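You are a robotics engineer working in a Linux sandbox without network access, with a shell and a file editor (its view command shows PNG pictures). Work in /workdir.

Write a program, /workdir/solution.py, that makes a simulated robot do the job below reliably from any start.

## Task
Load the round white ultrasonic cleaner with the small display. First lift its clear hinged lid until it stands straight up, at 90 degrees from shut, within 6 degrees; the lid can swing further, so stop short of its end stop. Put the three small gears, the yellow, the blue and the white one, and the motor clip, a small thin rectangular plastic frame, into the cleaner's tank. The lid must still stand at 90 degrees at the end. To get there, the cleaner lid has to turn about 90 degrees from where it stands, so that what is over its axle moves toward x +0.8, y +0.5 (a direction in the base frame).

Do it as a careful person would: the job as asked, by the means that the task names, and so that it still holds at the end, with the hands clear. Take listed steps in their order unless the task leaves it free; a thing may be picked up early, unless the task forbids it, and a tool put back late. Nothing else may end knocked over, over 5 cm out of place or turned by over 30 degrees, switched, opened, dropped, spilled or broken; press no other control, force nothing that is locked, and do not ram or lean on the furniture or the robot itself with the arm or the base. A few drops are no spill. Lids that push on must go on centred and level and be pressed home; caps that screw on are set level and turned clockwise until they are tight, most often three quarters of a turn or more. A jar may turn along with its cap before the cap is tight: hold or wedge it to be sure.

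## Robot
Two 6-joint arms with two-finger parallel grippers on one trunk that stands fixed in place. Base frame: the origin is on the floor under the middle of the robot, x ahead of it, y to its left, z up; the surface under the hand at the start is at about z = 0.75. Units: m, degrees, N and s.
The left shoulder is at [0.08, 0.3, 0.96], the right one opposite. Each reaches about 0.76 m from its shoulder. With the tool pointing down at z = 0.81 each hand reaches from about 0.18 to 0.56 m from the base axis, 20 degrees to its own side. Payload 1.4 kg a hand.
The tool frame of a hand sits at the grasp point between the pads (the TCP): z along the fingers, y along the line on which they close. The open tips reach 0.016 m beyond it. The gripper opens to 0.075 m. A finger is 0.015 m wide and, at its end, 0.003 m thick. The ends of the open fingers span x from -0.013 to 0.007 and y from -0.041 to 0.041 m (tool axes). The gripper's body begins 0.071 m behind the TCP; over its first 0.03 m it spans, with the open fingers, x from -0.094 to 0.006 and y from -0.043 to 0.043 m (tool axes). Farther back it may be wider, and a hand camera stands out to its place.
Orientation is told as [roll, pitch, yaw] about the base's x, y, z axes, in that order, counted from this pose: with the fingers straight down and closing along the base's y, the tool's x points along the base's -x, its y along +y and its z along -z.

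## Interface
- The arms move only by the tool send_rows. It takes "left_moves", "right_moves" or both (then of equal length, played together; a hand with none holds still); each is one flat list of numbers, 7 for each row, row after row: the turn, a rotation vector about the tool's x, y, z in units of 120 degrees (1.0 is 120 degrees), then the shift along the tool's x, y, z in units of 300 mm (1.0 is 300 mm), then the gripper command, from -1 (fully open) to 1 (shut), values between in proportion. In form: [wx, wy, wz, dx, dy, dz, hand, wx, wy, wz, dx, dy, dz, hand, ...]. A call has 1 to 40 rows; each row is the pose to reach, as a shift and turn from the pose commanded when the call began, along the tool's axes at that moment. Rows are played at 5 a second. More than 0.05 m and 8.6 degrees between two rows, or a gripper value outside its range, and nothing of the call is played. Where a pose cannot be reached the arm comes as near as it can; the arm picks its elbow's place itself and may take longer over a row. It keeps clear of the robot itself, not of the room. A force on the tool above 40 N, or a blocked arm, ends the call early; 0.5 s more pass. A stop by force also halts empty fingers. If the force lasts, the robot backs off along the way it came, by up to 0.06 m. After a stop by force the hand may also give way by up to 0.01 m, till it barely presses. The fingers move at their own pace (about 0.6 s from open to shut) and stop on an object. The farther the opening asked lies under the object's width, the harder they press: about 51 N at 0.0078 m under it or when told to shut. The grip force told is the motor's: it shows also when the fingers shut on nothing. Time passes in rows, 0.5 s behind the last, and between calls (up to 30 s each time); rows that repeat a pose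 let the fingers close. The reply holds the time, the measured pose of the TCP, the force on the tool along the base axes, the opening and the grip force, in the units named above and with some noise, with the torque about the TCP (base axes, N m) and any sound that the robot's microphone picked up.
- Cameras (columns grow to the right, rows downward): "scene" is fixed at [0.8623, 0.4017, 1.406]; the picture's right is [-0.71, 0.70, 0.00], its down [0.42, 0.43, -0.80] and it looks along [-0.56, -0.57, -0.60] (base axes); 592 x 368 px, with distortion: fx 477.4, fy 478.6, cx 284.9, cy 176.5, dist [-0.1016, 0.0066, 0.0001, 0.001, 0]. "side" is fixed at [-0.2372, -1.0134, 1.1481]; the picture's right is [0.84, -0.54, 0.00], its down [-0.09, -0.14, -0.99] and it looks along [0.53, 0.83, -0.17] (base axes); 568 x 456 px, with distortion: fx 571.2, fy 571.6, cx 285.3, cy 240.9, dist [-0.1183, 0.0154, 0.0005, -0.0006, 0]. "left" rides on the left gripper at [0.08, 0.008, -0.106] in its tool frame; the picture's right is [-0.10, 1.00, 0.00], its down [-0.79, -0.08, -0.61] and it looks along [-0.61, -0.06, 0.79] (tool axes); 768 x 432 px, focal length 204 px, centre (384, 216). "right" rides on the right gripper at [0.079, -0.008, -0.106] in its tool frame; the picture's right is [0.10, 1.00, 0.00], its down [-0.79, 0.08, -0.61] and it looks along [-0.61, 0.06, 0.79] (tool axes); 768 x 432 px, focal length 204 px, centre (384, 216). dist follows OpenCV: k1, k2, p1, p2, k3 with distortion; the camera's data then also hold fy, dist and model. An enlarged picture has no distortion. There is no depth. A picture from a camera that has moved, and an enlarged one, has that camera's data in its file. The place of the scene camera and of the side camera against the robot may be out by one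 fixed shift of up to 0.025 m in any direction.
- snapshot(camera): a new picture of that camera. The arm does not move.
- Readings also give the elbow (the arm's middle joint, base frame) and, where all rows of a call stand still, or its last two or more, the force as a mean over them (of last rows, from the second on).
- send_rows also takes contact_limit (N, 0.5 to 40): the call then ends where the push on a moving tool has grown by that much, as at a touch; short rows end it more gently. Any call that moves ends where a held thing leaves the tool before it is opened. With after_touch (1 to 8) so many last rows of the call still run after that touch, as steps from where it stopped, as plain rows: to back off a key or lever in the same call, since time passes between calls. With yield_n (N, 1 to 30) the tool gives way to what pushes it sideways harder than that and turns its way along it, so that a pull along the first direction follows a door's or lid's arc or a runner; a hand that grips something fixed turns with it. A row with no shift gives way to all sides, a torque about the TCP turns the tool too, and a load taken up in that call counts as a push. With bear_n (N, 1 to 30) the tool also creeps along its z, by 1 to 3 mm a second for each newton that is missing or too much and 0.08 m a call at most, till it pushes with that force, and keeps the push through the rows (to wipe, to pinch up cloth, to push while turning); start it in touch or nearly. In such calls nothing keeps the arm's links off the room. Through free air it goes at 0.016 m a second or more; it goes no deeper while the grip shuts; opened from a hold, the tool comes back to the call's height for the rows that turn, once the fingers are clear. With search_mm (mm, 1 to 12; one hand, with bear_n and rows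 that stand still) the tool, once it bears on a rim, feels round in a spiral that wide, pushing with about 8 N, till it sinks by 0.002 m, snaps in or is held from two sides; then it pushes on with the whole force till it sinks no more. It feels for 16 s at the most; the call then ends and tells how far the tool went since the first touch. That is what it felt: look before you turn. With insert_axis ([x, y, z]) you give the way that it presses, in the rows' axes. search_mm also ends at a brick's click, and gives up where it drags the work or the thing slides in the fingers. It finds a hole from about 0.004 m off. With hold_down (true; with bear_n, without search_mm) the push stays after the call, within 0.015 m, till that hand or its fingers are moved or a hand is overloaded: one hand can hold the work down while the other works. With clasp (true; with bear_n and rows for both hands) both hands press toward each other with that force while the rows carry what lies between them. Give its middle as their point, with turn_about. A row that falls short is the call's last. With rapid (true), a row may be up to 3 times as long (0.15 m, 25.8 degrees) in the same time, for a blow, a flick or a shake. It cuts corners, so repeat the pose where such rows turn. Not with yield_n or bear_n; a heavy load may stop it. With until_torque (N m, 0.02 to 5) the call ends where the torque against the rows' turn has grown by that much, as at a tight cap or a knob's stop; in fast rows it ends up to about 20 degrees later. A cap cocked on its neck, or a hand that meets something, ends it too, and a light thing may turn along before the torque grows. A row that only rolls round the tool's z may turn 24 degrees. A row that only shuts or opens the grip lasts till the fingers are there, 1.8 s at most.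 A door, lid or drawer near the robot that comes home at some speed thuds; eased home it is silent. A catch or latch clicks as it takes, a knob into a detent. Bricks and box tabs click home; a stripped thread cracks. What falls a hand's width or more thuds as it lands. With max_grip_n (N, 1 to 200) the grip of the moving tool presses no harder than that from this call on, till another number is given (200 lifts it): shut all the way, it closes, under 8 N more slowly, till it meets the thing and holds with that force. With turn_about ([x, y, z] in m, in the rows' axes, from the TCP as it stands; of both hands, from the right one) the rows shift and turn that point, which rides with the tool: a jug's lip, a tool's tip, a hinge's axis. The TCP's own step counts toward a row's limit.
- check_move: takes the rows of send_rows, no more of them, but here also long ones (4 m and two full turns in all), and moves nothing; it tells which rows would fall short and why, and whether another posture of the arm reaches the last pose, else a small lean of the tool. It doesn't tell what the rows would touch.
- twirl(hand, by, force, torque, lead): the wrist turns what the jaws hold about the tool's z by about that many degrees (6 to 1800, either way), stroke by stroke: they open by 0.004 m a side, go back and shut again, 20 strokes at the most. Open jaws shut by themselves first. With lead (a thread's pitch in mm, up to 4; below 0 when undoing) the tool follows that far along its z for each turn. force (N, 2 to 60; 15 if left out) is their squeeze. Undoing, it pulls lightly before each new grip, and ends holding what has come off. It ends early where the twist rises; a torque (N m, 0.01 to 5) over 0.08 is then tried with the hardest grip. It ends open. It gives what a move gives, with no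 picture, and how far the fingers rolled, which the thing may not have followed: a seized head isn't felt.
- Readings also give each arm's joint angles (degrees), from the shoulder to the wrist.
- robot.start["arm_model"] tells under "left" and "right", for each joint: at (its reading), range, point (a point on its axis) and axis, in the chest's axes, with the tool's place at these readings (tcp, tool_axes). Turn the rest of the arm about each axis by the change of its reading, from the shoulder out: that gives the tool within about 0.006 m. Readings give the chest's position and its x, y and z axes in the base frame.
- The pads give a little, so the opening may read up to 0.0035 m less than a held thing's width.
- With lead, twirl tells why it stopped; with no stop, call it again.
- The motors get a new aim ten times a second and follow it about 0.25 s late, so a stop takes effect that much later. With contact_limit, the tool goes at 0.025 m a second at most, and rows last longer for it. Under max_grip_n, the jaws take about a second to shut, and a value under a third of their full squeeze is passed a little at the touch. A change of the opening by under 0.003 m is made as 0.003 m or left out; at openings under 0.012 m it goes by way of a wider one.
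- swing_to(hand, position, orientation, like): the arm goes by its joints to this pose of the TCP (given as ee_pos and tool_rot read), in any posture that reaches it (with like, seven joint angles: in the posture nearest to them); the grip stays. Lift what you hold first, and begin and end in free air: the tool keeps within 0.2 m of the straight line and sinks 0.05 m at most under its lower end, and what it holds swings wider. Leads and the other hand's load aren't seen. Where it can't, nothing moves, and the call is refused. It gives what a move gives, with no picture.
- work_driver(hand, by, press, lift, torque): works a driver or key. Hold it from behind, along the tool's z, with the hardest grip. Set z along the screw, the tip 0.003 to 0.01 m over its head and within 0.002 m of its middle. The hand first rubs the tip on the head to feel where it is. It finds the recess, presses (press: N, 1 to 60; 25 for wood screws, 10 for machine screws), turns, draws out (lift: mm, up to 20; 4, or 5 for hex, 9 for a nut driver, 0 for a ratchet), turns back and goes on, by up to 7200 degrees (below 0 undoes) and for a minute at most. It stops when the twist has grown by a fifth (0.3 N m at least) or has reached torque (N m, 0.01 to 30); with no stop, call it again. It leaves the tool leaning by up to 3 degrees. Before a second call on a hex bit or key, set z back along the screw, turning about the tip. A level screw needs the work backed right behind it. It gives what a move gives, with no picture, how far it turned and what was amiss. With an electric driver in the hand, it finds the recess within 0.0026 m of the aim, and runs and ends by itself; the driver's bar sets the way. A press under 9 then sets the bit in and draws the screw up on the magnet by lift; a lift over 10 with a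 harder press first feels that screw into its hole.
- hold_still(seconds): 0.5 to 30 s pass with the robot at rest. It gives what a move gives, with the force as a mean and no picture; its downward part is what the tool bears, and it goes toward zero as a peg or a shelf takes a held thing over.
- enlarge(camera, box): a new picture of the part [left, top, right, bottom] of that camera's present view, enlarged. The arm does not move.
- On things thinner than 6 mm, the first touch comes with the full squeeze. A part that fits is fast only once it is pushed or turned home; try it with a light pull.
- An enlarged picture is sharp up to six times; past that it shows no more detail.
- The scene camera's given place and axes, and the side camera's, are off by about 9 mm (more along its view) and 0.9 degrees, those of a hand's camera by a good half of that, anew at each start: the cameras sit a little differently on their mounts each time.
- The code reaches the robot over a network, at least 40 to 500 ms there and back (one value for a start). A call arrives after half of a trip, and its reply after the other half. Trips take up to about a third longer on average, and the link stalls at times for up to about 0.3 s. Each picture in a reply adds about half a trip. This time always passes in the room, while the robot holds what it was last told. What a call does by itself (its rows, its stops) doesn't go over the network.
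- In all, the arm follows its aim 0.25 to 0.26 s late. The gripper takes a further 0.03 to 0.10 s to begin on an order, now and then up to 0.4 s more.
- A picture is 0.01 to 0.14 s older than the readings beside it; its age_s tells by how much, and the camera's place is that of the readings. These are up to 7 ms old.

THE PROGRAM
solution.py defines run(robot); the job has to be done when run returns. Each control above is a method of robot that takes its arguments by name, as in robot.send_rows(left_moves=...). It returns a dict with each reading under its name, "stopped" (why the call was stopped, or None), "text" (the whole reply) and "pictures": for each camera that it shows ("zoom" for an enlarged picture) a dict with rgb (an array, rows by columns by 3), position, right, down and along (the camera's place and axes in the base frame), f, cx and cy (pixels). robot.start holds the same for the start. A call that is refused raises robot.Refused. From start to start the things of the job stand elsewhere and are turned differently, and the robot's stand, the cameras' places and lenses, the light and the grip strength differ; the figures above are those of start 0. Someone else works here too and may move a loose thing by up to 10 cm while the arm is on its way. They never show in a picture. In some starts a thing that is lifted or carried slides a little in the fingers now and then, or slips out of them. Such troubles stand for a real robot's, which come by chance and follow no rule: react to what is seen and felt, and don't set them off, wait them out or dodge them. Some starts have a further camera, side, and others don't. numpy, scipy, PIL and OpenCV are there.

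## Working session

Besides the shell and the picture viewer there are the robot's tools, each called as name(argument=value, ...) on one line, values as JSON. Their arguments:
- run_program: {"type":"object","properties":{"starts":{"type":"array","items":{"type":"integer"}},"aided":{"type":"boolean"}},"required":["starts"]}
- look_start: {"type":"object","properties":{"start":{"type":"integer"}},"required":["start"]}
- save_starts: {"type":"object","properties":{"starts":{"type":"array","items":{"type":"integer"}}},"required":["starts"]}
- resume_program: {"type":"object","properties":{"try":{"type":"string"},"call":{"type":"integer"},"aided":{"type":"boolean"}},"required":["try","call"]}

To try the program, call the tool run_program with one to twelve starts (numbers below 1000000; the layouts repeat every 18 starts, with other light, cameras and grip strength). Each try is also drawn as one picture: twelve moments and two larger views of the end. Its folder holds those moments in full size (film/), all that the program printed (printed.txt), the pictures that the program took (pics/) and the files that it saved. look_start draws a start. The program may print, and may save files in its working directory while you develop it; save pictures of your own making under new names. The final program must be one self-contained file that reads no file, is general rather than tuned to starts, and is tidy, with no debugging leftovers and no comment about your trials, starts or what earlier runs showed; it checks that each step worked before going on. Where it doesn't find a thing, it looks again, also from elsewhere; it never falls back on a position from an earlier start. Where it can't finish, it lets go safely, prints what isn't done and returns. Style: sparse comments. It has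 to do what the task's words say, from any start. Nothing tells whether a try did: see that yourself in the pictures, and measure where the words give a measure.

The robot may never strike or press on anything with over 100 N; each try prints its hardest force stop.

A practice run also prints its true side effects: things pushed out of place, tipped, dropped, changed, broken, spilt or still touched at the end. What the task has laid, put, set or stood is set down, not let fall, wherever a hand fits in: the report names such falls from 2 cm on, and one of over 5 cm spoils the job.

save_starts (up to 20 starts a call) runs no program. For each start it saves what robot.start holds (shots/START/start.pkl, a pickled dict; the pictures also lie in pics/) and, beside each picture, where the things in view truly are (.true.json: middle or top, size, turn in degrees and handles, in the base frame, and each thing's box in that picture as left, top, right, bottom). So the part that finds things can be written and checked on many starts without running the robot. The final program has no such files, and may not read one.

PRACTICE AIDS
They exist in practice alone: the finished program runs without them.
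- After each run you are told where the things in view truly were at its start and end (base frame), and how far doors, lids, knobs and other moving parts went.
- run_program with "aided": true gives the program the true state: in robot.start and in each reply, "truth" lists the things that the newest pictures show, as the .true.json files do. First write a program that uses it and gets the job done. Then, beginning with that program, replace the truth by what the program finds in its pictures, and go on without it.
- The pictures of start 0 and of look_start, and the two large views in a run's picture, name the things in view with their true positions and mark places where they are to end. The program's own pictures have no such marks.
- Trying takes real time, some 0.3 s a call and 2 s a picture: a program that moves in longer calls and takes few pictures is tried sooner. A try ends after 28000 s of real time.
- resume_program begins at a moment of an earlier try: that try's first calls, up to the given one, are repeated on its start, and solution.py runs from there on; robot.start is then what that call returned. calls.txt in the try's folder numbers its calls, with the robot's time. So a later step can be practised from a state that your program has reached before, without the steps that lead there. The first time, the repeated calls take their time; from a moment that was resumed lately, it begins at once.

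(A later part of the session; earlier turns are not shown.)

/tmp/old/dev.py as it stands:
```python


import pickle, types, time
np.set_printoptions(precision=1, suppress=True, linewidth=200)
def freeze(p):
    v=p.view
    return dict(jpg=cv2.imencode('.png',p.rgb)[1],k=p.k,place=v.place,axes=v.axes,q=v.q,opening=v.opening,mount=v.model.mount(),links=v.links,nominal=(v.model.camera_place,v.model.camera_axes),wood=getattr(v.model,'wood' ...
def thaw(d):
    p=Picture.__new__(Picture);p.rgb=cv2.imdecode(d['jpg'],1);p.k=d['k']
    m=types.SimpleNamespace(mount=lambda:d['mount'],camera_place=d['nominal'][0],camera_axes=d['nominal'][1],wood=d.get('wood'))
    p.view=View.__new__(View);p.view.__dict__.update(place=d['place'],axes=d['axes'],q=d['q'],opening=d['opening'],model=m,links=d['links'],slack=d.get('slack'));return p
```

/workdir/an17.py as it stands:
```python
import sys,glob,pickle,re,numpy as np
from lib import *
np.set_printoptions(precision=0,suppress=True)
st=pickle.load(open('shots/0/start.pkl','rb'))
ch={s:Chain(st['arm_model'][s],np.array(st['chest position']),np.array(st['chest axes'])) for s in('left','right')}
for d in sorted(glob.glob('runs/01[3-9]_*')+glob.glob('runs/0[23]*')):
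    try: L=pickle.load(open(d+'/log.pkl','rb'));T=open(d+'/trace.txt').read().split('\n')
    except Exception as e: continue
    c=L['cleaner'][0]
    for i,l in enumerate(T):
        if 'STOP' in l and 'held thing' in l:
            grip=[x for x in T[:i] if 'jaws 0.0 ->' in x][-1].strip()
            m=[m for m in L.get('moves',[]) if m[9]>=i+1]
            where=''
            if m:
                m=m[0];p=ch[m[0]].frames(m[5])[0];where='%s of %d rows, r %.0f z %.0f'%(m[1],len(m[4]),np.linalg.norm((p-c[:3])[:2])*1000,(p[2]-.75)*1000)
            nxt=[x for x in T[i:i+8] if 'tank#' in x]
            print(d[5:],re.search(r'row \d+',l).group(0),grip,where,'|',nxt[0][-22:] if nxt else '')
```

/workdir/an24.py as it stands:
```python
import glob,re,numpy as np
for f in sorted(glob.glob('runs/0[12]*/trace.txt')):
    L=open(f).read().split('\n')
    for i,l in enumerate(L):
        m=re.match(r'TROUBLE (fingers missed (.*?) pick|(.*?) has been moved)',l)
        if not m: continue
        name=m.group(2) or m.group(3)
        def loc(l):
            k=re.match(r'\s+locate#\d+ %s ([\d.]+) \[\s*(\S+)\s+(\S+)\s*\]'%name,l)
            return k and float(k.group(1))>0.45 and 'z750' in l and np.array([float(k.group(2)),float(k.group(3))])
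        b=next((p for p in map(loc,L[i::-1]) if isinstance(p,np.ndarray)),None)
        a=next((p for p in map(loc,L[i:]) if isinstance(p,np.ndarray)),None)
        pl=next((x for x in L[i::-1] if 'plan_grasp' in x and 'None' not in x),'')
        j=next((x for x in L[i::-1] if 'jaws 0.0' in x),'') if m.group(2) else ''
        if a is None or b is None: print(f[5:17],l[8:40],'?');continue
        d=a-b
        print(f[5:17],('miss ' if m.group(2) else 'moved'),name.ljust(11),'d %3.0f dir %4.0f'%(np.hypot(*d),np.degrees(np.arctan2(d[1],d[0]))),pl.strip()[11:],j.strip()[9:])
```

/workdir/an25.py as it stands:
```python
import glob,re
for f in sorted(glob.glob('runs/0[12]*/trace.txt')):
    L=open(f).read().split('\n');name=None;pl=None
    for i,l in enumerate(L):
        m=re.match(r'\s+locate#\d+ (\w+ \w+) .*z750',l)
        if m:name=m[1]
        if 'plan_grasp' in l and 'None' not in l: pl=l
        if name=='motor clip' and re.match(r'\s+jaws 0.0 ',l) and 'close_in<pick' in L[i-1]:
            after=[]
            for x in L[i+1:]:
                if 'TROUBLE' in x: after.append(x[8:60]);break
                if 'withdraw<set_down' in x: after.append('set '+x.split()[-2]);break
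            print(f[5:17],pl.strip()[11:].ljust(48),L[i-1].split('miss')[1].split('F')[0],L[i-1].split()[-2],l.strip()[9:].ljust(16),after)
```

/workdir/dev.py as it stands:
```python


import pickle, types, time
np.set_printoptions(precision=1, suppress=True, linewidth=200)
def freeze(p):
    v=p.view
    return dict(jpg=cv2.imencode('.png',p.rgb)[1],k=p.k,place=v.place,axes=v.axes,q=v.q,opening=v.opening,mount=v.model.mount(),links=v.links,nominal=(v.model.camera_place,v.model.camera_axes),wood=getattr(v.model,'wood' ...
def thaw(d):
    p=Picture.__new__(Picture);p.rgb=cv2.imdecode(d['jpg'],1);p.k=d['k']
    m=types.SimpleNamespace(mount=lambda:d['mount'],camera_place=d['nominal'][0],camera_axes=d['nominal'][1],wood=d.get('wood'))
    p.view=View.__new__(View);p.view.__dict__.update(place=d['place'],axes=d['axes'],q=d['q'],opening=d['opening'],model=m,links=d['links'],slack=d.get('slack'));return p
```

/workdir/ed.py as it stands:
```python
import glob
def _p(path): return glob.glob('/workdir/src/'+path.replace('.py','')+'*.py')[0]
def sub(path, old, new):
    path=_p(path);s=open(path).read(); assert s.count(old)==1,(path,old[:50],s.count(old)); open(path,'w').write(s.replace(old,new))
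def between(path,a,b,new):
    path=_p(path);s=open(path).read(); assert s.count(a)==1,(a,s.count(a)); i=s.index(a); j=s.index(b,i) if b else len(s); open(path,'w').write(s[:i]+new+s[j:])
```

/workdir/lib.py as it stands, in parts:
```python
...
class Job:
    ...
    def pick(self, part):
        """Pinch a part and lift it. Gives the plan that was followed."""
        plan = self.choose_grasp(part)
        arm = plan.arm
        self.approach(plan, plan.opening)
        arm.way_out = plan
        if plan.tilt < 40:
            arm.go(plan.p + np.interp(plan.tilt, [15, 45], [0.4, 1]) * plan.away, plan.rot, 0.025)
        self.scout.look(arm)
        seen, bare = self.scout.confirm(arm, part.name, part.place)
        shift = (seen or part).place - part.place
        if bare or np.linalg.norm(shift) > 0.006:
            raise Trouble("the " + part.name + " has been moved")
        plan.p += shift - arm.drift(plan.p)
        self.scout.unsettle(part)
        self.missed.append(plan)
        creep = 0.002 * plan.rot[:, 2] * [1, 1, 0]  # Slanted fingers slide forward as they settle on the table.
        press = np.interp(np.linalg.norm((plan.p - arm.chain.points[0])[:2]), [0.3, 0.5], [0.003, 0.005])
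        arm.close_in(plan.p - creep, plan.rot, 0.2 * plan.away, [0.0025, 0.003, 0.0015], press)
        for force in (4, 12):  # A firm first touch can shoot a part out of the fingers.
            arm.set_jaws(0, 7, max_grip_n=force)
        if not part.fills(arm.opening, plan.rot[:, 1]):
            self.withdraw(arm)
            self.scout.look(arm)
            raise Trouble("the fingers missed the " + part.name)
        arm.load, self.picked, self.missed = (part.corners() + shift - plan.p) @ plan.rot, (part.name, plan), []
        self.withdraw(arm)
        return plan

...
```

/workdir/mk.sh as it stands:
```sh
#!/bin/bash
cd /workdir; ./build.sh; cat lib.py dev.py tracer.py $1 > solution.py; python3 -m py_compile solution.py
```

```bash
cd /workdir && rm -rf src_030 && cp -r src src_030 && python3 - <<'E'
from ed import *
sub('i_job','for force in (4, 12):','for force in (4, 30):')
E
./mk.sh
```

```text
(no output)
```

run_program(starts=[169,109,132,166,171,172,173,174])

```text
start 169: the program ran to its end; ended at 385 s after 161 calls; force stops 0; side effects: none; picture: runs/031_start169/film.png
truly, at the start (base frame, m): cleaner lid middle [0.488, 0.081, 0.842], turned to -0.0 degrees (shut 0.0, open 105.0); spur gear middle [0.511, -0.167, 0.753], turned -25.0 degrees; ultrasonic cleaner middle [0.475, 0.069, 0.794], turned -49.0 degrees; spur gear middle [0.577, -0.098, 0.753], turned 75.0 degrees; spur gear middle [0.68, -0.189, 0.753], turned -82.0 degrees; motor clip middle [0.3, -0.2, 0.753], turned 129.0 degrees; sponge middle [0.407, -0.244, 0.762]; running chassis front left wheel middle [0.515, -0.256, 0.79], turned to 0.0 degrees (shut 0.0, open 360.0); car power switch middle [0.538, -0.279, 0.8], slid to 0.0 (shut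 0.0, open 0.008); running chassis middle [0.562, -0.286, 0.791], turned 25.0 degrees; running chassis rear left wheel middle [0.555, -0.342, 0.79], turned to 0.0 degrees (shut 0.0, open 360.0); running chassis drive gear middle [0.573, -0.306, 0.791], turned to 0.0 degrees (shut 0.0, open 360.0); pit stand middle [0.562, -0.286, 0.765], turned 25.0 degrees; running chassis front right wheel middle [0.569, -0.231, 0.79], turned to 0.0 degrees (shut 0.0, open 360.0); running chassis rear right wheel middle [0.609, -0.316, 0.79], turned to 0.0 degrees (shut 0.0, open 360.0); ultrasonic cleaner cord middle [0.57, 0.155, 0.775]
truly, at the end (base frame, m): cleaner lid middle [0.541, 0.127, 0.91], turned to 90.3 degrees (shut 0.0, open 105.0); spur gear middle [0.5, 0.095, 0.787], turned -23.0 degrees; ultrasonic cleaner middle [0.475, 0.069, 0.794], turned -49.0 degrees; spur gear middle [0.521, 0.077, 0.787], turned 163.0 degrees; spur gear middle [0.5, 0.073, 0.787], turned -40.0 degrees; motor clip middle [0.5, 0.101, 0.787], turned -150.0 degrees; sponge middle [0.407, -0.244, 0.762]; running chassis front left wheel middle [0.515, -0.256, 0.79], turned to 0.0 degrees (shut 0.0, open 360.0); car power switch middle [0.538, -0.279, 0.8], slid to 0.0 (shut 0.0, open 0.008); running chassis middle [0.562, -0.286, 0.791], turned 25.0 degrees; running chassis rear left wheel middle [0.555, -0.342, 0.79], turned to 0.0 degrees (shut 0.0, open 360.0); running chassis drive gear middle [0.573, -0.306, 0.791], turned to 0.0 degrees (shut 0.0, open 360.0); pit stand middle [0.562, -0.286, 0.765], turned 25.0 degrees; running chassis front right wheel middle [0.569, -0.231, 0.79], turned to 0.0 degrees (shut 0.0, open 360.0); running chassis rear right wheel middle [0.609, -0.316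, 0.79], turned to 0.0 degrees (shut 0.0, open 360.0); ultrasonic cleaner cord middle [0.57, 0.155, 0.775]
truly, parts that move: cleaner lid turns from 0 (shut) to 105 (open) degrees: -0 at the start, -0 to 90.8 on the way, 90.3 at the end; running chassis front left wheel turns from 0 (shut) to 360 (open) degrees: 0 at the start, 0 to 0 on the way, 0 at the end; car power switch slides from 0 (shut) to 8 (open) mm: 0 at the start, 0 to 0 on the way, 0 at the end; running chassis rear left wheel turns from 0 (shut) to 360 (open) degrees: 0 at the start, 0 to 0 on the way, 0 at the end; running chassis drive gear turns from 0 (shut) to 360 (open) degrees: 0 at the start, 0 to 0 on the way, 0 at the end; running chassis front right wheel turns from 0 (shut) to 360 (open) degrees: 0 at the start, 0 to 0 on the way, 0 at the end; running chassis rear right wheel turns from 0 (shut) to 360 (open) degrees: 0 at the start, 0 to 0 on the way, 0 at the end; running chassis pinion gear turns from 0 (shut) to 360 (open) degrees: 0 at the start, 0 to 0 on the way, 0 at the end
clock 385 cpu 133 pics 53 mb 474 ['KIN right 91.0', 'LID 89.5 true None', 'yellow gear has been moved pick<load<fet', 'fingers missed yellow gear pick<load<fet', 'LID 89.0 true None']

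start 109: the program ran to its end; ended at 332 s after 139 calls; force stops 0; side effects: none; picture: runs/031_start109/film.png
truly, at the start (base frame, m): cleaner lid middle [0.448, 0.08, 0.842], turned to -0.0 degrees (shut 0.0, open 105.0); spur gear middle [0.602, -0.134, 0.753], turned -150.0 degrees; ultrasonic cleaner middle [0.439, 0.066, 0.794], turned -35.0 degrees; spur gear middle [0.409, -0.153, 0.753], turned -167.0 degrees; spur gear middle [0.532, -0.216, 0.753], turned -43.0 degrees; motor clip middle [0.447, -0.242, 0.753], turned 117.0 degrees; sponge middle [0.371, -0.279, 0.762]; running chassis front left wheel middle [0.48, -0.292, 0.79], turned to 0.0 degrees (shut 0.0, open 360.0); car power switch middle [0.502, -0.314, 0.8], slid to 0.0 (shut 0.0, open 0.008); running chassis middle [0.527, -0.321, 0.791], turned 25.0 degrees; running chassis front right wheel middle [0.534, -0.267, 0.79], turned to 0.0 degrees (shut 0.0, open 360.0); running chassis pinion gear middle [0.53, -0.355, 0.79], turned to 0.0 degrees (shut 0.0, open 360.0); running chassis rear left wheel middle [0.52, -0.377, 0.79], turned to 0.0 degrees (shut 0.0, open 360.0); running chassis drive gear middle [0.537, -0.342, 0.791], turned to 0.0 degrees (shut 0.0, open 360.0); pit stand middle [0.527, -0.322, 0.765], turned 25.0 degrees; running chassis rear right wheel middle [0.574, -0.352, 0.79], turned to 0.0 degrees (shut 0.0, open 360.0)
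truly, at the end (base frame, m): cleaner lid middle [0.489, 0.138, 0.91], turned to 90.2 degrees (shut 0.0, open 105.0); spur gear middle [0.458, 0.092, 0.788], turned -122.0 degrees; ultrasonic cleaner middle [0.439, 0.066, 0.794], turned -35.0 degrees; spur gear middle [0.452, 0.111, 0.788], turned 135.0 degrees; spur gear middle [0.477, 0.09, 0.788], turned 107.0 degrees; motor clip middle [0.467, 0.087, 0.789], turned 73.0 degrees; sponge middle [0.371, -0.279, 0.762]; running chassis front left wheel middle [0.48, -0.292, 0.79], turned to 0.0 degrees (shut 0.0, open 360.0); car power switch middle [0.502, -0.314, 0.8], slid to 0.0 (shut 0.0, open 0.008); running chassis middle [0.527, -0.321, 0.791], turned 25.0 degrees; running chassis front right wheel middle [0.534, -0.267, 0.79], turned to 0.0 degrees (shut 0.0, open 360.0); running chassis pinion gear middle [0.53, -0.355, 0.79], turned to 0.0 degrees (shut 0.0, open 360.0); running chassis rear left wheel middle [0.52, -0.377, 0.79], turned to 0.0 degrees (shut 0.0, open 360.0); running chassis drive gear middle [0.537, -0.342, 0.791], turned to 0.0 degrees (shut 0.0, open 360.0); pit stand middle [0.527, -0.322, 0.765], turned 25.0 degrees; running chassis rear right wheel middle [0.574, -0.352, 0.79], turned to 0.0 degrees (shut 0.0, open 360.0)
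truly, parts that move: cleaner lid turns from 0 (shut) to 105 (open) degrees: -0 at the start, -0 to 90.3 on the way, 90.2 at the end; running chassis front left wheel turns from 0 (shut) to 360 (open) degrees: 0 at the start, 0 to 0 on the way, 0 at the end; car power switch slides from 0 (shut) to 8 (open) mm: 0 at the start, 0 to 0 on the way, 0 at the end; running chassis front right wheel turns from 0 (shut) to 360 (open) degrees: 0 at the start, 0 to 0 on the way, 0 at the end; running chassis pinion gear turns from 0 (shut) to 360 (open) degrees: 0 at the start, 0 to 0 on the way, 0 at the end; running chassis rear left wheel turns from 0 (shut) to 360 (open) degrees: 0 at the start, 0 to 0 on the way, 0 at the end; running chassis drive gear turns from 0 (shut) to 360 (open) degrees: 0 at the start, 0 to 0 on the way, 0 at the end; running chassis rear right wheel turns from 0 (shut) to 360 (open) degrees: 0 at the start, 0 to 0 on the way, 0 at the end
clock 332 cpu 111 pics 44 mb 442 ['KIN right 90.7', 'LID 89.5 true None', 'LID 89.5 true None']

start 132: the program ran to its end; ended at 420 s after 175 calls; force stops 0; side effects: none; picture: runs/031_start132/film.png
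truly, at the start (base frame, m): cleaner lid middle [0.474, 0.031, 0.842], turned to -0.0 degrees (shut 0.0, open 105.0); spur gear middle [0.542, -0.12, 0.753], turned 37.0 degrees; ultrasonic cleaner middle [0.457, 0.033, 0.794], turned -97.0 degrees; spur gear middle [0.563, -0.257, 0.753], turned 64.0 degrees; spur gear middle [0.487, -0.196, 0.753], turned 14.0 degrees; motor clip middle [0.361, -0.141, 0.753], turned 12.0 degrees; running chassis front left wheel middle [0.48, -0.292, 0.79], turned to 0.0 degrees (shut 0.0, open 360.0); sponge middle [0.371, -0.279, 0.762]; running chassis middle [0.527, -0.321, 0.791], turned 25.0 degrees; running chassis front right wheel middle [0.534, -0.267, 0.79], turned to 0.0 degrees (shut 0.0, open 360.0); running chassis pinion gear middle [0.53, -0.355, 0.79], turned to 0.0 degrees (shut 0.0, open 360.0); running chassis rear left wheel middle [0.52, -0.377, 0.79], turned to 0.0 degrees (shut 0.0, open 360.0); running chassis drive gear middle [0.537, -0.342, 0.791], turned to 0.0 degrees (shut 0.0, open 360.0); pit stand middle [0.527, -0.322, 0.765], turned 25.0 degrees; running chassis rear right wheel middle [0.574, -0.352, 0.79], turned to 0.0 degrees (shut 0.0, open 360.0); ultrasonic cleaner plug middle [0.583, 0.159, 0.793], turned -45.0 degrees
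truly, at the end (base frame, m): cleaner lid middle [0.546, 0.024, 0.91], turned to 91.6 degrees (shut 0.0, open 105.0); spur gear middle [0.486, 0.024, 0.787], turned 96.0 degrees; ultrasonic cleaner middle [0.457, 0.034, 0.794], turned -96.0 degrees; spur gear middle [0.484, 0.048, 0.787], turned 154.0 degrees; spur gear middle [0.502, 0.041, 0.787], turned 84.0 degrees; motor clip middle [0.484, 0.027, 0.788], turned -13.0 degrees; running chassis front left wheel middle [0.48, -0.292, 0.79], turned to 0.0 degrees (shut 0.0, open 360.0); sponge middle [0.371, -0.279, 0.762]; running chassis middle [0.527, -0.321, 0.791], turned 25.0 degrees; running chassis front right wheel middle [0.534, -0.267, 0.79], turned to 0.0 degrees (shut 0.0, open 360.0); running chassis rear left wheel middle [0.52, -0.377, 0.79], turned to 0.0 degrees (shut 0.0, open 360.0); running chassis drive gear middle [0.537, -0.342, 0.791], turned to 0.0 degrees (shut 0.0, open 360.0); pit stand middle [0.527, -0.322, 0.765], turned 25.0 degrees; running chassis rear right wheel middle [0.574, -0.352, 0.79], turned to 0.0 degrees (shut 0.0, open 360.0); ultrasonic cleaner plug middle [0.583, 0.159, 0.793], turned -45.0 degrees; green screw tray middle [0.576, -0.477, 0.757], turned -42.0 degrees
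truly, parts that move: cleaner lid turns from 0 (shut) to 105 (open) degrees: -0 at the start, -0 to 91.6 on the way, 91.6 at the end; running chassis front left wheel turns from 0 (shut) to 360 (open) degrees: 0 at the start, 0 to 0 on the way, 0 at the end; running chassis front right wheel turns from 0 (shut) to 360 (open) degrees: 0 at the start, 0 to 0 on the way, 0 at the end; running chassis pinion gear turns from 0 (shut) to 360 (open) degrees: 0 at the start, 0 to 0 on the way, 0 at the end; running chassis rear left wheel turns from 0 (shut) to 360 (open) degrees: 0 at the start, 0 to 0 on the way, 0 at the end; running chassis drive gear turns from 0 (shut) to 360 (open) degrees: 0 at the start, 0 to 0 on the way, 0 at the end; running chassis rear right wheel turns from 0 (shut) to 360 (open) degrees: 0 at the start, 0 to 0 on the way, 0 at the end; car power switch slides from 0 (shut) to 8 (open) mm: 0 at the start, 0 to 0 on the way, 0 at the end
clock 420 cpu 148 pics 56 mb 493 ['KIN right 90.7', 'LID 91.0 true None', 'fingers missed blue gear pick<load<fetch', ' row 7 (right hand): held thing left too', 'LID 90.5 true None']

start 166: the program ran to its end; ended at 325 s after 132 calls; force stops 0; side effects: none; picture: runs/031_start166/film.png
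truly, at the start (base frame, m): cleaner lid middle [0.492, 0.071, 0.842], turned to -0.0 degrees (shut 0.0, open 105.0); spur gear middle [0.485, -0.127, 0.753], turned 156.0 degrees; ultrasonic cleaner middle [0.481, 0.057, 0.794], turned -36.0 degrees; spur gear middle [0.529, -0.199, 0.753], turned -131.0 degrees; spur gear middle [0.642, -0.182, 0.753], turned -117.0 degrees; motor clip middle [0.378, -0.057, 0.753], turned 107.0 degrees; sponge middle [0.407, -0.244, 0.762]; running chassis front left wheel middle [0.515, -0.256, 0.79], turned to 0.0 degrees (shut 0.0, open 360.0); running chassis rear left wheel middle [0.555, -0.342, 0.79], turned to 0.0 degrees (shut 0.0, open 360.0); running chassis middle [0.562, -0.286, 0.791], turned 25.0 degrees; running chassis pinion gear middle [0.565, -0.319, 0.79], turned to 0.0 degrees (shut 0.0, open 360.0); running chassis drive gear middle [0.573, -0.306, 0.791], turned to 0.0 degrees (shut 0.0, open 360.0); pit stand middle [0.562, -0.286, 0.765], turned 25.0 degrees; running chassis front right wheel middle [0.569, -0.231, 0.79], turned to 0.0 degrees (shut 0.0, open 360.0); running chassis rear right wheel middle [0.609, -0.316, 0.79], turned to 0.0 degrees (shut 0.0, open 360.0); ultrasonic cleaner cord middle [0.564, 0.158, 0.775]
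truly, at the end (base frame, m): cleaner lid middle [0.534, 0.129, 0.91], turned to 91.3 degrees (shut 0.0, open 105.0); spur gear middle [0.516, 0.092, 0.787], turned 112.0 degrees; ultrasonic cleaner middle [0.481, 0.057, 0.794], turned -36.0 degrees; spur gear middle [0.491, 0.099, 0.787], turned 118.0 degrees; spur gear middle [0.51, 0.074, 0.787], turned -137.0 degrees; motor clip middle [0.514, 0.083, 0.79], turned 63.0 degrees; sponge middle [0.407, -0.244, 0.762]; running chassis front left wheel middle [0.515, -0.256, 0.79], turned to 0.0 degrees (shut 0.0, open 360.0); running chassis rear left wheel middle [0.555, -0.342, 0.79], turned to 0.0 degrees (shut 0.0, open 360.0); running chassis middle [0.562, -0.286, 0.791], turned 25.0 degrees; running chassis pinion gear middle [0.565, -0.319, 0.79], turned to 0.0 degrees (shut 0.0, open 360.0); running chassis drive gear middle [0.573, -0.306, 0.791], turned to 0.0 degrees (shut 0.0, open 360.0); pit stand middle [0.562, -0.286, 0.765], turned 25.0 degrees; running chassis front right wheel middle [0.569, -0.231, 0.79], turned to 0.0 degrees (shut 0.0, open 360.0); running chassis rear right wheel middle [0.609, -0.316, 0.79], turned to 0.0 degrees (shut 0.0, open 360.0); ultrasonic cleaner cord middle [0.564, 0.158, 0.775]
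truly, parts that move: cleaner lid turns from 0 (shut) to 105 (open) degrees: -0 at the start, -0 to 91.3 on the way, 91.3 at the end; running chassis front left wheel turns from 0 (shut) to 360 (open) degrees: 0 at the start, 0 to 0 on the way, 0 at the end; running chassis rear left wheel turns from 0 (shut) to 360 (open) degrees: 0 at the start, 0 to 0 on the way, 0 at the end; running chassis pinion gear turns from 0 (shut) to 360 (open) degrees: 0 at the start, 0 to 0 on the way, 0 at the end; running chassis drive gear turns from 0 (shut) to 360 (open) degrees: 0 at the start, 0 to 0 on the way, 0 at the end; running chassis front right wheel turns from 0 (shut) to 360 (open) degrees: 0 at the start, 0 to 0 on the way, 0 at the end; running chassis rear right wheel turns from 0 (shut) to 360 (open) degrees: 0 at the start, 0 to 0 on the way, 0 at the end; car power switch slides from 0 (shut) to 8 (open) mm: 0 at the start, 0 to 0 on the way, 0 at the end
clock 325 cpu 114 pics 44 mb 451 ['KIN right 90.3', 'LID 89.5 true None', 'LID 90.0 true None']

start 171: the program ran to its end; ended at 382 s after 145 calls; force stops 0; side effects: none; picture: runs/031_start171/film.png
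truly, at the start (base frame, m): cleaner lid middle [0.455, -0.009, 0.842], turned to -0.0 degrees (shut 0.0, open 105.0); spur gear middle [0.574, -0.144, 0.753], turned 173.0 degrees; ultrasonic cleaner middle [0.444, -0.023, 0.794], turned -37.0 degrees; spur gear middle [0.34, -0.206, 0.753], turned -24.0 degrees; spur gear middle [0.556, -0.202, 0.753], turned 109.0 degrees; motor clip middle [0.368, -0.161, 0.753], turned -15.0 degrees; running chassis front left wheel middle [0.48, -0.292, 0.79], turned to 0.0 degrees (shut 0.0, open 360.0); sponge middle [0.371, -0.279, 0.762]; car power switch middle [0.502, -0.314, 0.8], slid to 0.0 (shut 0.0, open 0.008); running chassis middle [0.527, -0.321, 0.791], turned 25.0 degrees; running chassis front right wheel middle [0.534, -0.267, 0.79], turned to 0.0 degrees (shut 0.0, open 360.0); running chassis pinion gear middle [0.53, -0.355, 0.79], turned to 0.0 degrees (shut 0.0, open 360.0); running chassis rear left wheel middle [0.52, -0.377, 0.79], turned to 0.0 degrees (shut 0.0, open 360.0); running chassis drive gear middle [0.537, -0.342, 0.791], turned to 0.0 degrees (shut 0.0, open 360.0); pit stand middle [0.527, -0.322, 0.765], turned 25.0 degrees; running chassis rear right wheel middle [0.574, -0.352, 0.79], turned to 0.0 degrees (shut 0.0, open 360.0)
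truly, at the end (base frame, m): cleaner lid middle [0.497, 0.047, 0.91], turned to 90.1 degrees (shut 0.0, open 105.0); spur gear middle [0.471, 0.0, 0.787], turned -146.0 degrees; ultrasonic cleaner middle [0.444, -0.023, 0.794], turned -37.0 degrees; spur gear middle [0.456, 0.011, 0.787], turned 79.0 degrees; spur gear middle [0.473, 0.016, 0.787], turned 72.0 degrees; motor clip middle [0.472, 0.01, 0.79], turned -117.0 degrees; sponge middle [0.371, -0.279, 0.762]; running chassis front left wheel middle [0.48, -0.292, 0.79], turned to 0.0 degrees (shut 0.0, open 360.0); car power switch middle [0.502, -0.314, 0.8], slid to 0.0 (shut 0.0, open 0.008); running chassis middle [0.527, -0.321, 0.791], turned 25.0 degrees; running chassis front right wheel middle [0.534, -0.267, 0.79], turned to 0.0 degrees (shut 0.0, open 360.0); running chassis rear left wheel middle [0.52, -0.377, 0.79], turned to 0.0 degrees (shut 0.0, open 360.0); running chassis drive gear middle [0.537, -0.342, 0.791], turned to 0.0 degrees (shut 0.0, open 360.0); pit stand middle [0.527, -0.322, 0.765], turned 25.0 degrees; running chassis rear right wheel middle [0.574, -0.352, 0.79], turned to 0.0 degrees (shut 0.0, open 360.0); cleaner start button middle [0.423, -0.091, 0.786], slid to -0.0 (shut 0.0, open 0.002)
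truly, parts that move: cleaner lid turns from 0 (shut) to 105 (open) degrees: -0 at the start, -0 to 90.1 on the way, 90.1 at the end; running chassis front left wheel turns from 0 (shut) to 360 (open) degrees: 0 at the start, 0 to 0 on the way, 0 at the end; car power switch slides from 0 (shut) to 8 (open) mm: 0 at the start, 0 to 0 on the way, 0 at the end; running chassis front right wheel turns from 0 (shut) to 360 (open) degrees: 0 at the start, 0 to 0 on the way, 0 at the end; running chassis pinion gear turns from 0 (shut) to 360 (open) degrees: 0 at the start, 0 to 0 on the way, 0 at the end; running chassis rear left wheel turns from 0 (shut) to 360 (open) degrees: 0 at the start, 0 to 0 on the way, 0 at the end; running chassis drive gear turns from 0 (shut) to 360 (open) degrees: 0 at the start, 0 to 0 on the way, 0 at the end; running chassis rear right wheel turns from 0 (shut) to 360 (open) degrees: 0 at the start, 0 to 0 on the way, 0 at the end
clock 381 cpu 116 pics 49 mb 460 ['KIN right 89.4', 'LID 89.0 true None', 'yellow gear has been moved pick<load<fet', 'LID 89.0 true None']

start 172: the program ran to its end; ended at 364 s after 147 calls; force stops 0; side effects: none; picture: runs/031_start172/film.png
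truly, at the start (base frame, m): cleaner lid middle [0.45, 0.035, 0.842], turned to -0.0 degrees (shut 0.0, open 105.0); spur gear middle [0.421, -0.163, 0.753], turned -146.0 degrees; ultrasonic cleaner middle [0.433, 0.033, 0.794], turned -82.0 degrees; spur gear middle [0.394, -0.223, 0.753], turned -170.0 degrees; spur gear middle [0.701, -0.179, 0.753], turned -88.0 degrees; motor clip middle [0.296, -0.136, 0.753], turned -165.0 degrees; running chassis front left wheel middle [0.48, -0.292, 0.79], turned to 0.0 degrees (shut 0.0, open 360.0); sponge middle [0.371, -0.279, 0.762]; car power switch middle [0.502, -0.314, 0.8], slid to 0.0 (shut 0.0, open 0.008); running chassis middle [0.527, -0.321, 0.791], turned 25.0 degrees; running chassis front right wheel middle [0.534, -0.267, 0.79], turned to 0.0 degrees (shut 0.0, open 360.0); running chassis pinion gear middle [0.53, -0.355, 0.79], turned to 0.0 degrees (shut 0.0, open 360.0); running chassis rear left wheel middle [0.52, -0.377, 0.79], turned to 0.0 degrees (shut 0.0, open 360.0); running chassis drive gear middle [0.537, -0.342, 0.791], turned to 0.0 degrees (shut 0.0, open 360.0); pit stand middle [0.527, -0.322, 0.765], turned 25.0 degrees; running chassis rear right wheel middle [0.574, -0.352, 0.79], turned to 0.0 degrees (shut 0.0, open 360.0)
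truly, at the end (base frame, m): cleaner lid middle [0.521, 0.046, 0.91], turned to 91.3 degrees (shut 0.0, open 105.0); spur gear middle [0.471, 0.031, 0.787], turned -77.0 degrees; ultrasonic cleaner middle [0.433, 0.033, 0.794], turned -82.0 degrees; spur gear middle [0.454, 0.052, 0.787], turned -100.0 degrees; spur gear middle [0.476, 0.048, 0.789], turned -18.0 degrees; motor clip middle [0.467, 0.039, 0.79], turned -176.0 degrees; running chassis front left wheel middle [0.48, -0.292, 0.79], turned to 0.0 degrees (shut 0.0, open 360.0); sponge middle [0.371, -0.279, 0.762]; car power switch middle [0.502, -0.314, 0.8], slid to 0.0 (shut 0.0, open 0.008); running chassis middle [0.527, -0.321, 0.791], turned 25.0 degrees; running chassis front right wheel middle [0.534, -0.267, 0.79], turned to 0.0 degrees (shut 0.0, open 360.0); running chassis pinion gear middle [0.53, -0.355, 0.79], turned to 0.0 degrees (shut 0.0, open 360.0); running chassis rear left wheel middle [0.52, -0.377, 0.79], turned to 0.0 degrees (shut 0.0, open 360.0); running chassis drive gear middle [0.537, -0.342, 0.791], turned to 0.0 degrees (shut 0.0, open 360.0); pit stand middle [0.527, -0.322, 0.765], turned 25.0 degrees; running chassis rear right wheel middle [0.574, -0.352, 0.79], turned to 0.0 degrees (shut 0.0, open 360.0)
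truly, parts that move: cleaner lid turns from 0 (shut) to 105 (open) degrees: -0 at the start, -0 to 91.3 on the way, 91.3 at the end; running chassis front left wheel turns from 0 (shut) to 360 (open) degrees: 0 at the start, 0 to 0 on the way, 0 at the end; car power switch slides from 0 (shut) to 8 (open) mm: 0 at the start, 0 to 0 on the way, 0 at the end; running chassis front right wheel turns from 0 (shut) to 360 (open) degrees: 0 at the start, 0 to 0 on the way, 0 at the end; running chassis pinion gear turns from 0 (shut) to 360 (open) degrees: 0 at the start, 0 to 0 on the way, 0 at the end; running chassis rear left wheel turns from 0 (shut) to 360 (open) degrees: 0 at the start, 0 to 0 on the way, 0 at the end; running chassis drive gear turns from 0 (shut) to 360 (open) degrees: 0 at the start, 0 to 0 on the way, 0 at the end; running chassis rear right wheel turns from 0 (shut) to 360 (open) degrees: 0 at the start, 0 to 0 on the way, 0 at the end
clock 364 cpu 116 pics 46 mb 449 ['KIN right 90.6', 'LID 90.5 true None', 'LID 90.5 true None']

start 173: the program ran to its end; ended at 379 s after 148 calls; force stops 0; side effects: none; picture: runs/031_start173/film.png
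truly, at the start (base frame, m): cleaner lid middle [0.478, 0.112, 0.842], turned to -0.0 degrees (shut 0.0, open 105.0); spur gear middle [0.571, -0.075, 0.753], turned 18.0 degrees; ultrasonic cleaner middle [0.469, 0.097, 0.794], turned -34.0 degrees; spur gear middle [0.479, -0.158, 0.753], turned -1.0 degrees; spur gear middle [0.532, -0.21, 0.753], turned -111.0 degrees; motor clip middle [0.324, -0.126, 0.753], turned -26.0 degrees; sponge middle [0.407, -0.244, 0.762]; running chassis front left wheel middle [0.515, -0.256, 0.79], turned to 0.0 degrees (shut 0.0, open 360.0); car power switch middle [0.538, -0.279, 0.8], slid to 0.0 (shut 0.0, open 0.008); running chassis rear left wheel middle [0.555, -0.342, 0.79], turned to 0.0 degrees (shut 0.0, open 360.0); running chassis middle [0.562, -0.286, 0.791], turned 25.0 degrees; running chassis drive gear middle [0.573, -0.306, 0.791], turned to 0.0 degrees (shut 0.0, open 360.0); pit stand middle [0.562, -0.286, 0.765], turned 25.0 degrees; running chassis front right wheel middle [0.569, -0.231, 0.79], turned to 0.0 degrees (shut 0.0, open 360.0); ultrasonic cleaner cord middle [0.557, 0.175, 0.777]; running chassis rear right wheel middle [0.609, -0.316, 0.79], turned to 0.0 degrees (shut 0.0, open 360.0)
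truly, at the end (base frame, m): cleaner lid middle [0.519, 0.171, 0.91], turned to 91.5 degrees (shut 0.0, open 105.0); spur gear middle [0.508, 0.131, 0.787], turned -28.0 degrees; ultrasonic cleaner middle [0.469, 0.097, 0.794], turned -34.0 degrees; spur gear middle [0.489, 0.129, 0.787], turned 22.0 degrees; spur gear middle [0.479, 0.152, 0.787], turned -102.0 degrees; motor clip middle [0.496, 0.127, 0.787], turned -96.0 degrees; sponge middle [0.407, -0.244, 0.762]; running chassis front left wheel middle [0.515, -0.256, 0.79], turned to 0.0 degrees (shut 0.0, open 360.0); car power switch middle [0.538, -0.279, 0.8], slid to 0.0 (shut 0.0, open 0.008); running chassis rear left wheel middle [0.555, -0.342, 0.79], turned to 0.0 degrees (shut 0.0, open 360.0); running chassis middle [0.562, -0.286, 0.791], turned 25.0 degrees; running chassis drive gear middle [0.573, -0.306, 0.791], turned to 0.0 degrees (shut 0.0, open 360.0); pit stand middle [0.562, -0.286, 0.765], turned 25.0 degrees; running chassis front right wheel middle [0.569, -0.231, 0.79], turned to 0.0 degrees (shut 0.0, open 360.0); ultrasonic cleaner cord middle [0.558, 0.175, 0.777]; running chassis rear right wheel middle [0.609, -0.316, 0.79], turned to 0.0 degrees (shut 0.0, open 360.0)
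truly, parts that move: cleaner lid turns from 0 (shut) to 105 (open) degrees: -0 at the start, -0 to 91.5 on the way, 91.5 at the end; running chassis front left wheel turns from 0 (shut) to 360 (open) degrees: 0 at the start, 0 to 0 on the way, 0 at the end; car power switch slides from 0 (shut) to 8 (open) mm: 0 at the start, 0 to 0 on the way, 0 at the end; running chassis rear left wheel turns from 0 (shut) to 360 (open) degrees: 0 at the start, 0 to 0 on the way, 0 at the end; running chassis drive gear turns from 0 (shut) to 360 (open) degrees: 0 at the start, 0 to 0 on the way, 0 at the end; running chassis front right wheel turns from 0 (shut) to 360 (open) degrees: 0 at the start, 0 to 0 on the way, 0 at the end; running chassis rear right wheel turns from 0 (shut) to 360 (open) degrees: 0 at the start, 0 to 0 on the way, 0 at the end; running chassis pinion gear turns from 0 (shut) to 360 (open) degrees: 0 at the start, 0 to 0 on the way, 0 at the end
clock 379 cpu 118 pics 50 mb 462 ['KIN right 89.5', 'LID 90.0 true None', 'blue gear has been moved pick<load<fetch', 'LID 90.5 true None']

start 174: the program ran to its end; ended at 433 s after 157 calls; force stops 0; side effects: none; picture: runs/031_start174/film.png
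truly, at the start (base frame, m): cleaner lid middle [0.49, 0.003, 0.842], turned to -0.0 degrees (shut 0.0, open 105.0); spur gear middle [0.629, -0.261, 0.753], turned 53.0 degrees; ultrasonic cleaner middle [0.483, -0.014, 0.794], turned -23.0 degrees; spur gear middle [0.532, -0.144, 0.753], turned 23.0 degrees; spur gear middle [0.746, -0.22, 0.753], turned 1.0 degrees; motor clip middle [0.437, -0.202, 0.753], turned 82.0 degrees; sponge middle [0.407, -0.315, 0.762]; running chassis front left wheel middle [0.515, -0.327, 0.79], turned to 0.0 degrees (shut 0.0, open 360.0); running chassis middle [0.562, -0.357, 0.791], turned 25.0 degrees; running chassis front right wheel middle [0.569, -0.302, 0.79], turned to 0.0 degrees (shut 0.0, open 360.0); pit stand middle [0.562, -0.357, 0.765], turned 25.0 degrees; running chassis drive gear middle [0.573, -0.377, 0.791], turned to 0.0 degrees (shut 0.0, open 360.0); running chassis rear left wheel middle [0.555, -0.412, 0.79], turned to 0.0 degrees (shut 0.0, open 360.0); running chassis rear right wheel middle [0.609, -0.387, 0.79], turned to 0.0 degrees (shut 0.0, open 360.0); cleaner start button middle [0.48, -0.084, 0.786], slid to -0.0 (shut 0.0, open 0.002); ultrasonic cleaner cord middle [0.554, 0.092, 0.777]
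truly, at the end (base frame, m): cleaner lid middle [0.517, 0.067, 0.91], turned to 89.4 degrees (shut 0.0, open 105.0); spur gear middle [0.5, 0.02, 0.787], turned 39.0 degrees; ultrasonic cleaner middle [0.483, -0.014, 0.794], turned -23.0 degrees; spur gear middle [0.486, 0.03, 0.787], turned 43.0 degrees; spur gear middle [0.515, 0.025, 0.789], turned -10.0 degrees; motor clip middle [0.504, 0.022, 0.789], turned 75.0 degrees; sponge middle [0.407, -0.315, 0.762]; running chassis front left wheel middle [0.515, -0.327, 0.79], turned to 0.0 degrees (shut 0.0, open 360.0); running chassis middle [0.562, -0.357, 0.791], turned 25.0 degrees; running chassis front right wheel middle [0.569, -0.302, 0.79], turned to 0.0 degrees (shut 0.0, open 360.0); pit stand middle [0.562, -0.357, 0.765], turned 25.0 degrees; running chassis drive gear middle [0.573, -0.377, 0.791], turned to 0.0 degrees (shut 0.0, open 360.0); running chassis rear left wheel middle [0.555, -0.412, 0.79], turned to 0.0 degrees (shut 0.0, open 360.0); cleaner start button middle [0.479, -0.084, 0.786], slid to -0.0 (shut 0.0, open 0.002); running chassis rear right wheel middle [0.609, -0.387, 0.79], turned to 0.0 degrees (shut 0.0, open 360.0); ultrasonic cleaner cord middle [0.554, 0.092, 0.777]
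truly, parts that move: cleaner lid turns from 0 (shut) to 105 (open) degrees: -0 at the start, -0 to 89.4 on the way, 89.4 at the end; running chassis front left wheel turns from 0 (shut) to 360 (open) degrees: 0 at the start, 0 to 0 on the way, 0 at the end; running chassis front right wheel turns from 0 (shut) to 360 (open) degrees: 0 at the start, 0 to 0 on the way, 0 at the end; running chassis drive gear turns from 0 (shut) to 360 (open) degrees: 0 at the start, 0 to 0 on the way, 0 at the end; running chassis rear left wheel turns from 0 (shut) to 360 (open) degrees: 0 at the start, 0 to 0 on the way, 0 at the end; running chassis rear right wheel turns from 0 (shut) to 360 (open) degrees: 0 at the start, 0 to 0 on the way, 0 at the end; cleaner start button slides from 0 (shut) to 2 (open) mm: -0 at the start, -0 to -0 on the way, -0 at the end; car power switch slides from 0 (shut) to 8 (open) mm: 0 at the start, 0 to 0 on the way, 0 at the end
clock 433 cpu 123 pics 51 mb 470 ['KIN right 89.1', 'LID 88.0 true None', 'fingers missed blue gear pick<load<fetch', 'LID 87.5 true None']
```

```bash
cd /workdir; for r in runs/031_*; do echo -n "$r: "; grep "jaws 0.0" $r/trace.txt | awk '{printf "%s/%s ", $4,$5}'; echo; done; sed -i "s/runs\/0\[12\]\*/runs\/0[123]*/" an24.py an25.py; python3 an24.py | tail -16; python3 an17.py | tail -1; grep -n "LID\|lidview\|KIN\|shift" runs/031_start174/trace.txt | cut -c1-120
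```

```text
runs/031_start109: 25.9/5.2 16.6/5.9 16.0/25.3 14.7/4.4 14.1/27.6 16.0/4.3 15.4/27.7 31.7/5.9 31.4/27.0 
runs/031_start132: 25.8/6.6 16.7/5.4 16.0/27.1 0.0/29.5 0.0/28.8 14.6/6.4 13.9/26.7 15.6/8.3 15.0/26.8 32.0/4.2 31.3/26.6 0.0/42.1 31.6/6.2 31.3/26.7 
runs/031_start166: 25.8/4.3 16.8/5.0 16.4/27.4 14.8/2.7 14.0/30.5 15.8/3.9 15.2/28.0 31.8/6.1 31.2/28.3 
runs/031_start169: 25.8/5.7 5.0/7.5 4.5/27.2 17.1/3.7 16.2/26.4 14.8/3.3 14.0/26.5 15.7/6.6 15.1/27.0 31.9/6.3 31.4/26.9 
runs/031_start171: 25.8/5.7 16.7/6.1 16.2/26.1 15.0/4.2 14.1/28.2 16.0/3.9 15.1/27.9 32.0/4.5 31.3/27.9 
runs/031_start172: 25.7/6.6 16.8/6.9 16.3/25.7 14.6/6.4 14.0/26.7 15.6/9.0 15.2/26.1 31.9/4.5 31.5/25.9 
runs/031_start173: 25.7/6.4 16.8/6.5 16.2/29.1 14.5/6.7 13.9/26.8 15.8/3.9 15.2/31.3 31.7/6.3 31.4/29.6 
runs/031_start174: 25.9/4.9 17.0/3.5 16.3/30.5 5.1/6.0 4.6/28.3 14.6/5.2 13.9/30.7 15.8/6.0 15.2/27.9 31.9/4.2 31.3/29.8 
023_start156 moved blue gear   d  89 dir -171 right gap 13 open 32 y18 t15 l-0 
023_start156 miss  white gear  d   1 dir  115 right gap 11 open 33 y7 t55 l0 -> 5.0 11.8 N
023_start158 miss  blue gear   d   6 dir -118 right gap 4 open 24 y50 t50 l0 -> 0.0 40.1 N
023_start158 miss  motor clip  d  99 dir  -78 left gap 6 open 65 y-47 t50 l0 -> 0.0 40.1 N
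025_start158 miss  blue gear   d  65 dir -108 right gap 4 open 32 y50 t50 l0 -> 0.3 0.1 N
025_start158 miss  motor clip  d  67 dir    5 right gap 17 open 66 y-10 t50 l0 -> 0.0 2.8 N
025_start163 moved motor clip  d  98 dir   24 right gap 11 open 60 y111 t10 l0 
030_start164 moved motor clip  d  99 dir   17 right gap 15 open 48 y108 t10 l0 
030_start165 miss  white gear  d   1 dir   79 right gap 16 open 33 y3 t15 l0 -> 5.0 8.2 N
030_start194 miss  motor clip  d  77 dir  123 right gap 17 open 66 y-10 t50 l-0 -> 0.2 0.0 N
031_start132 miss  blue gear   d  70 dir  -11 right gap 4 open 32 y11 t15 l0 -> 0.0 28.8 N
031_start169 moved yellow gear d  79 dir    6 right gap 27 open 34 y16 t10 l0 
031_start169 miss  yellow gear d   3 dir   40 right gap 20 open 34 y14 t20 l0 -> 4.5 27.2 N
031_start171 moved yellow gear d  84 dir  143 right gap 9 open 34 y-1 t15 l0 
031_start173 moved blue gear   d  98 dir  134 right gap 28 open 32 y18 t10 l0 
031_start174 miss  blue gear   d   3 dir   36 right gap 15 open 32 y18 t15 l0 -> 4.6 28.3 N
031_start132 row 7 jaws 0.0 -> 31.3 26.6 N send<follow<follow of 8 rows, r 217 z 110 | 
5:   shift <genexpr><fi [ 0.1 -0.2 -0.2]
7:   shift cleaner_shif [-0.2  0.4  0. ]
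15:KIN right 89.1
16:   shift measure_lid< [-0.5  0.4  1. ]
17:   lidview#14 88.5 score 0.8 rival 0.7 [ 2.1 -4.3 30.9]
18:   shift measure_lid< [-0.8 -0.5  2.5]
19:   lidview#15 88.0 score 1.3 rival 0.9 [ 1.2 -8.  27.1]
20:LID 88.0 true None
64:   shift cleaner_shif [-0.3  0.8  1.2]
85:   shift cleaner_shif [-0.7  0.9  0. ]
114:   shift measure_lid< [-1.   1.1  1. ]
115:   lidview#49 89.5 score 0.9 rival 0.5 [ 1.1 -5.5 29.3]
117:   shift measure_lid< [-0.5  0.3  0. ]
118:   lidview#50 89.0 score 1.1 rival 0.9 [ 1.1  1.7 32.9]
119:LID 87.5 true None
```

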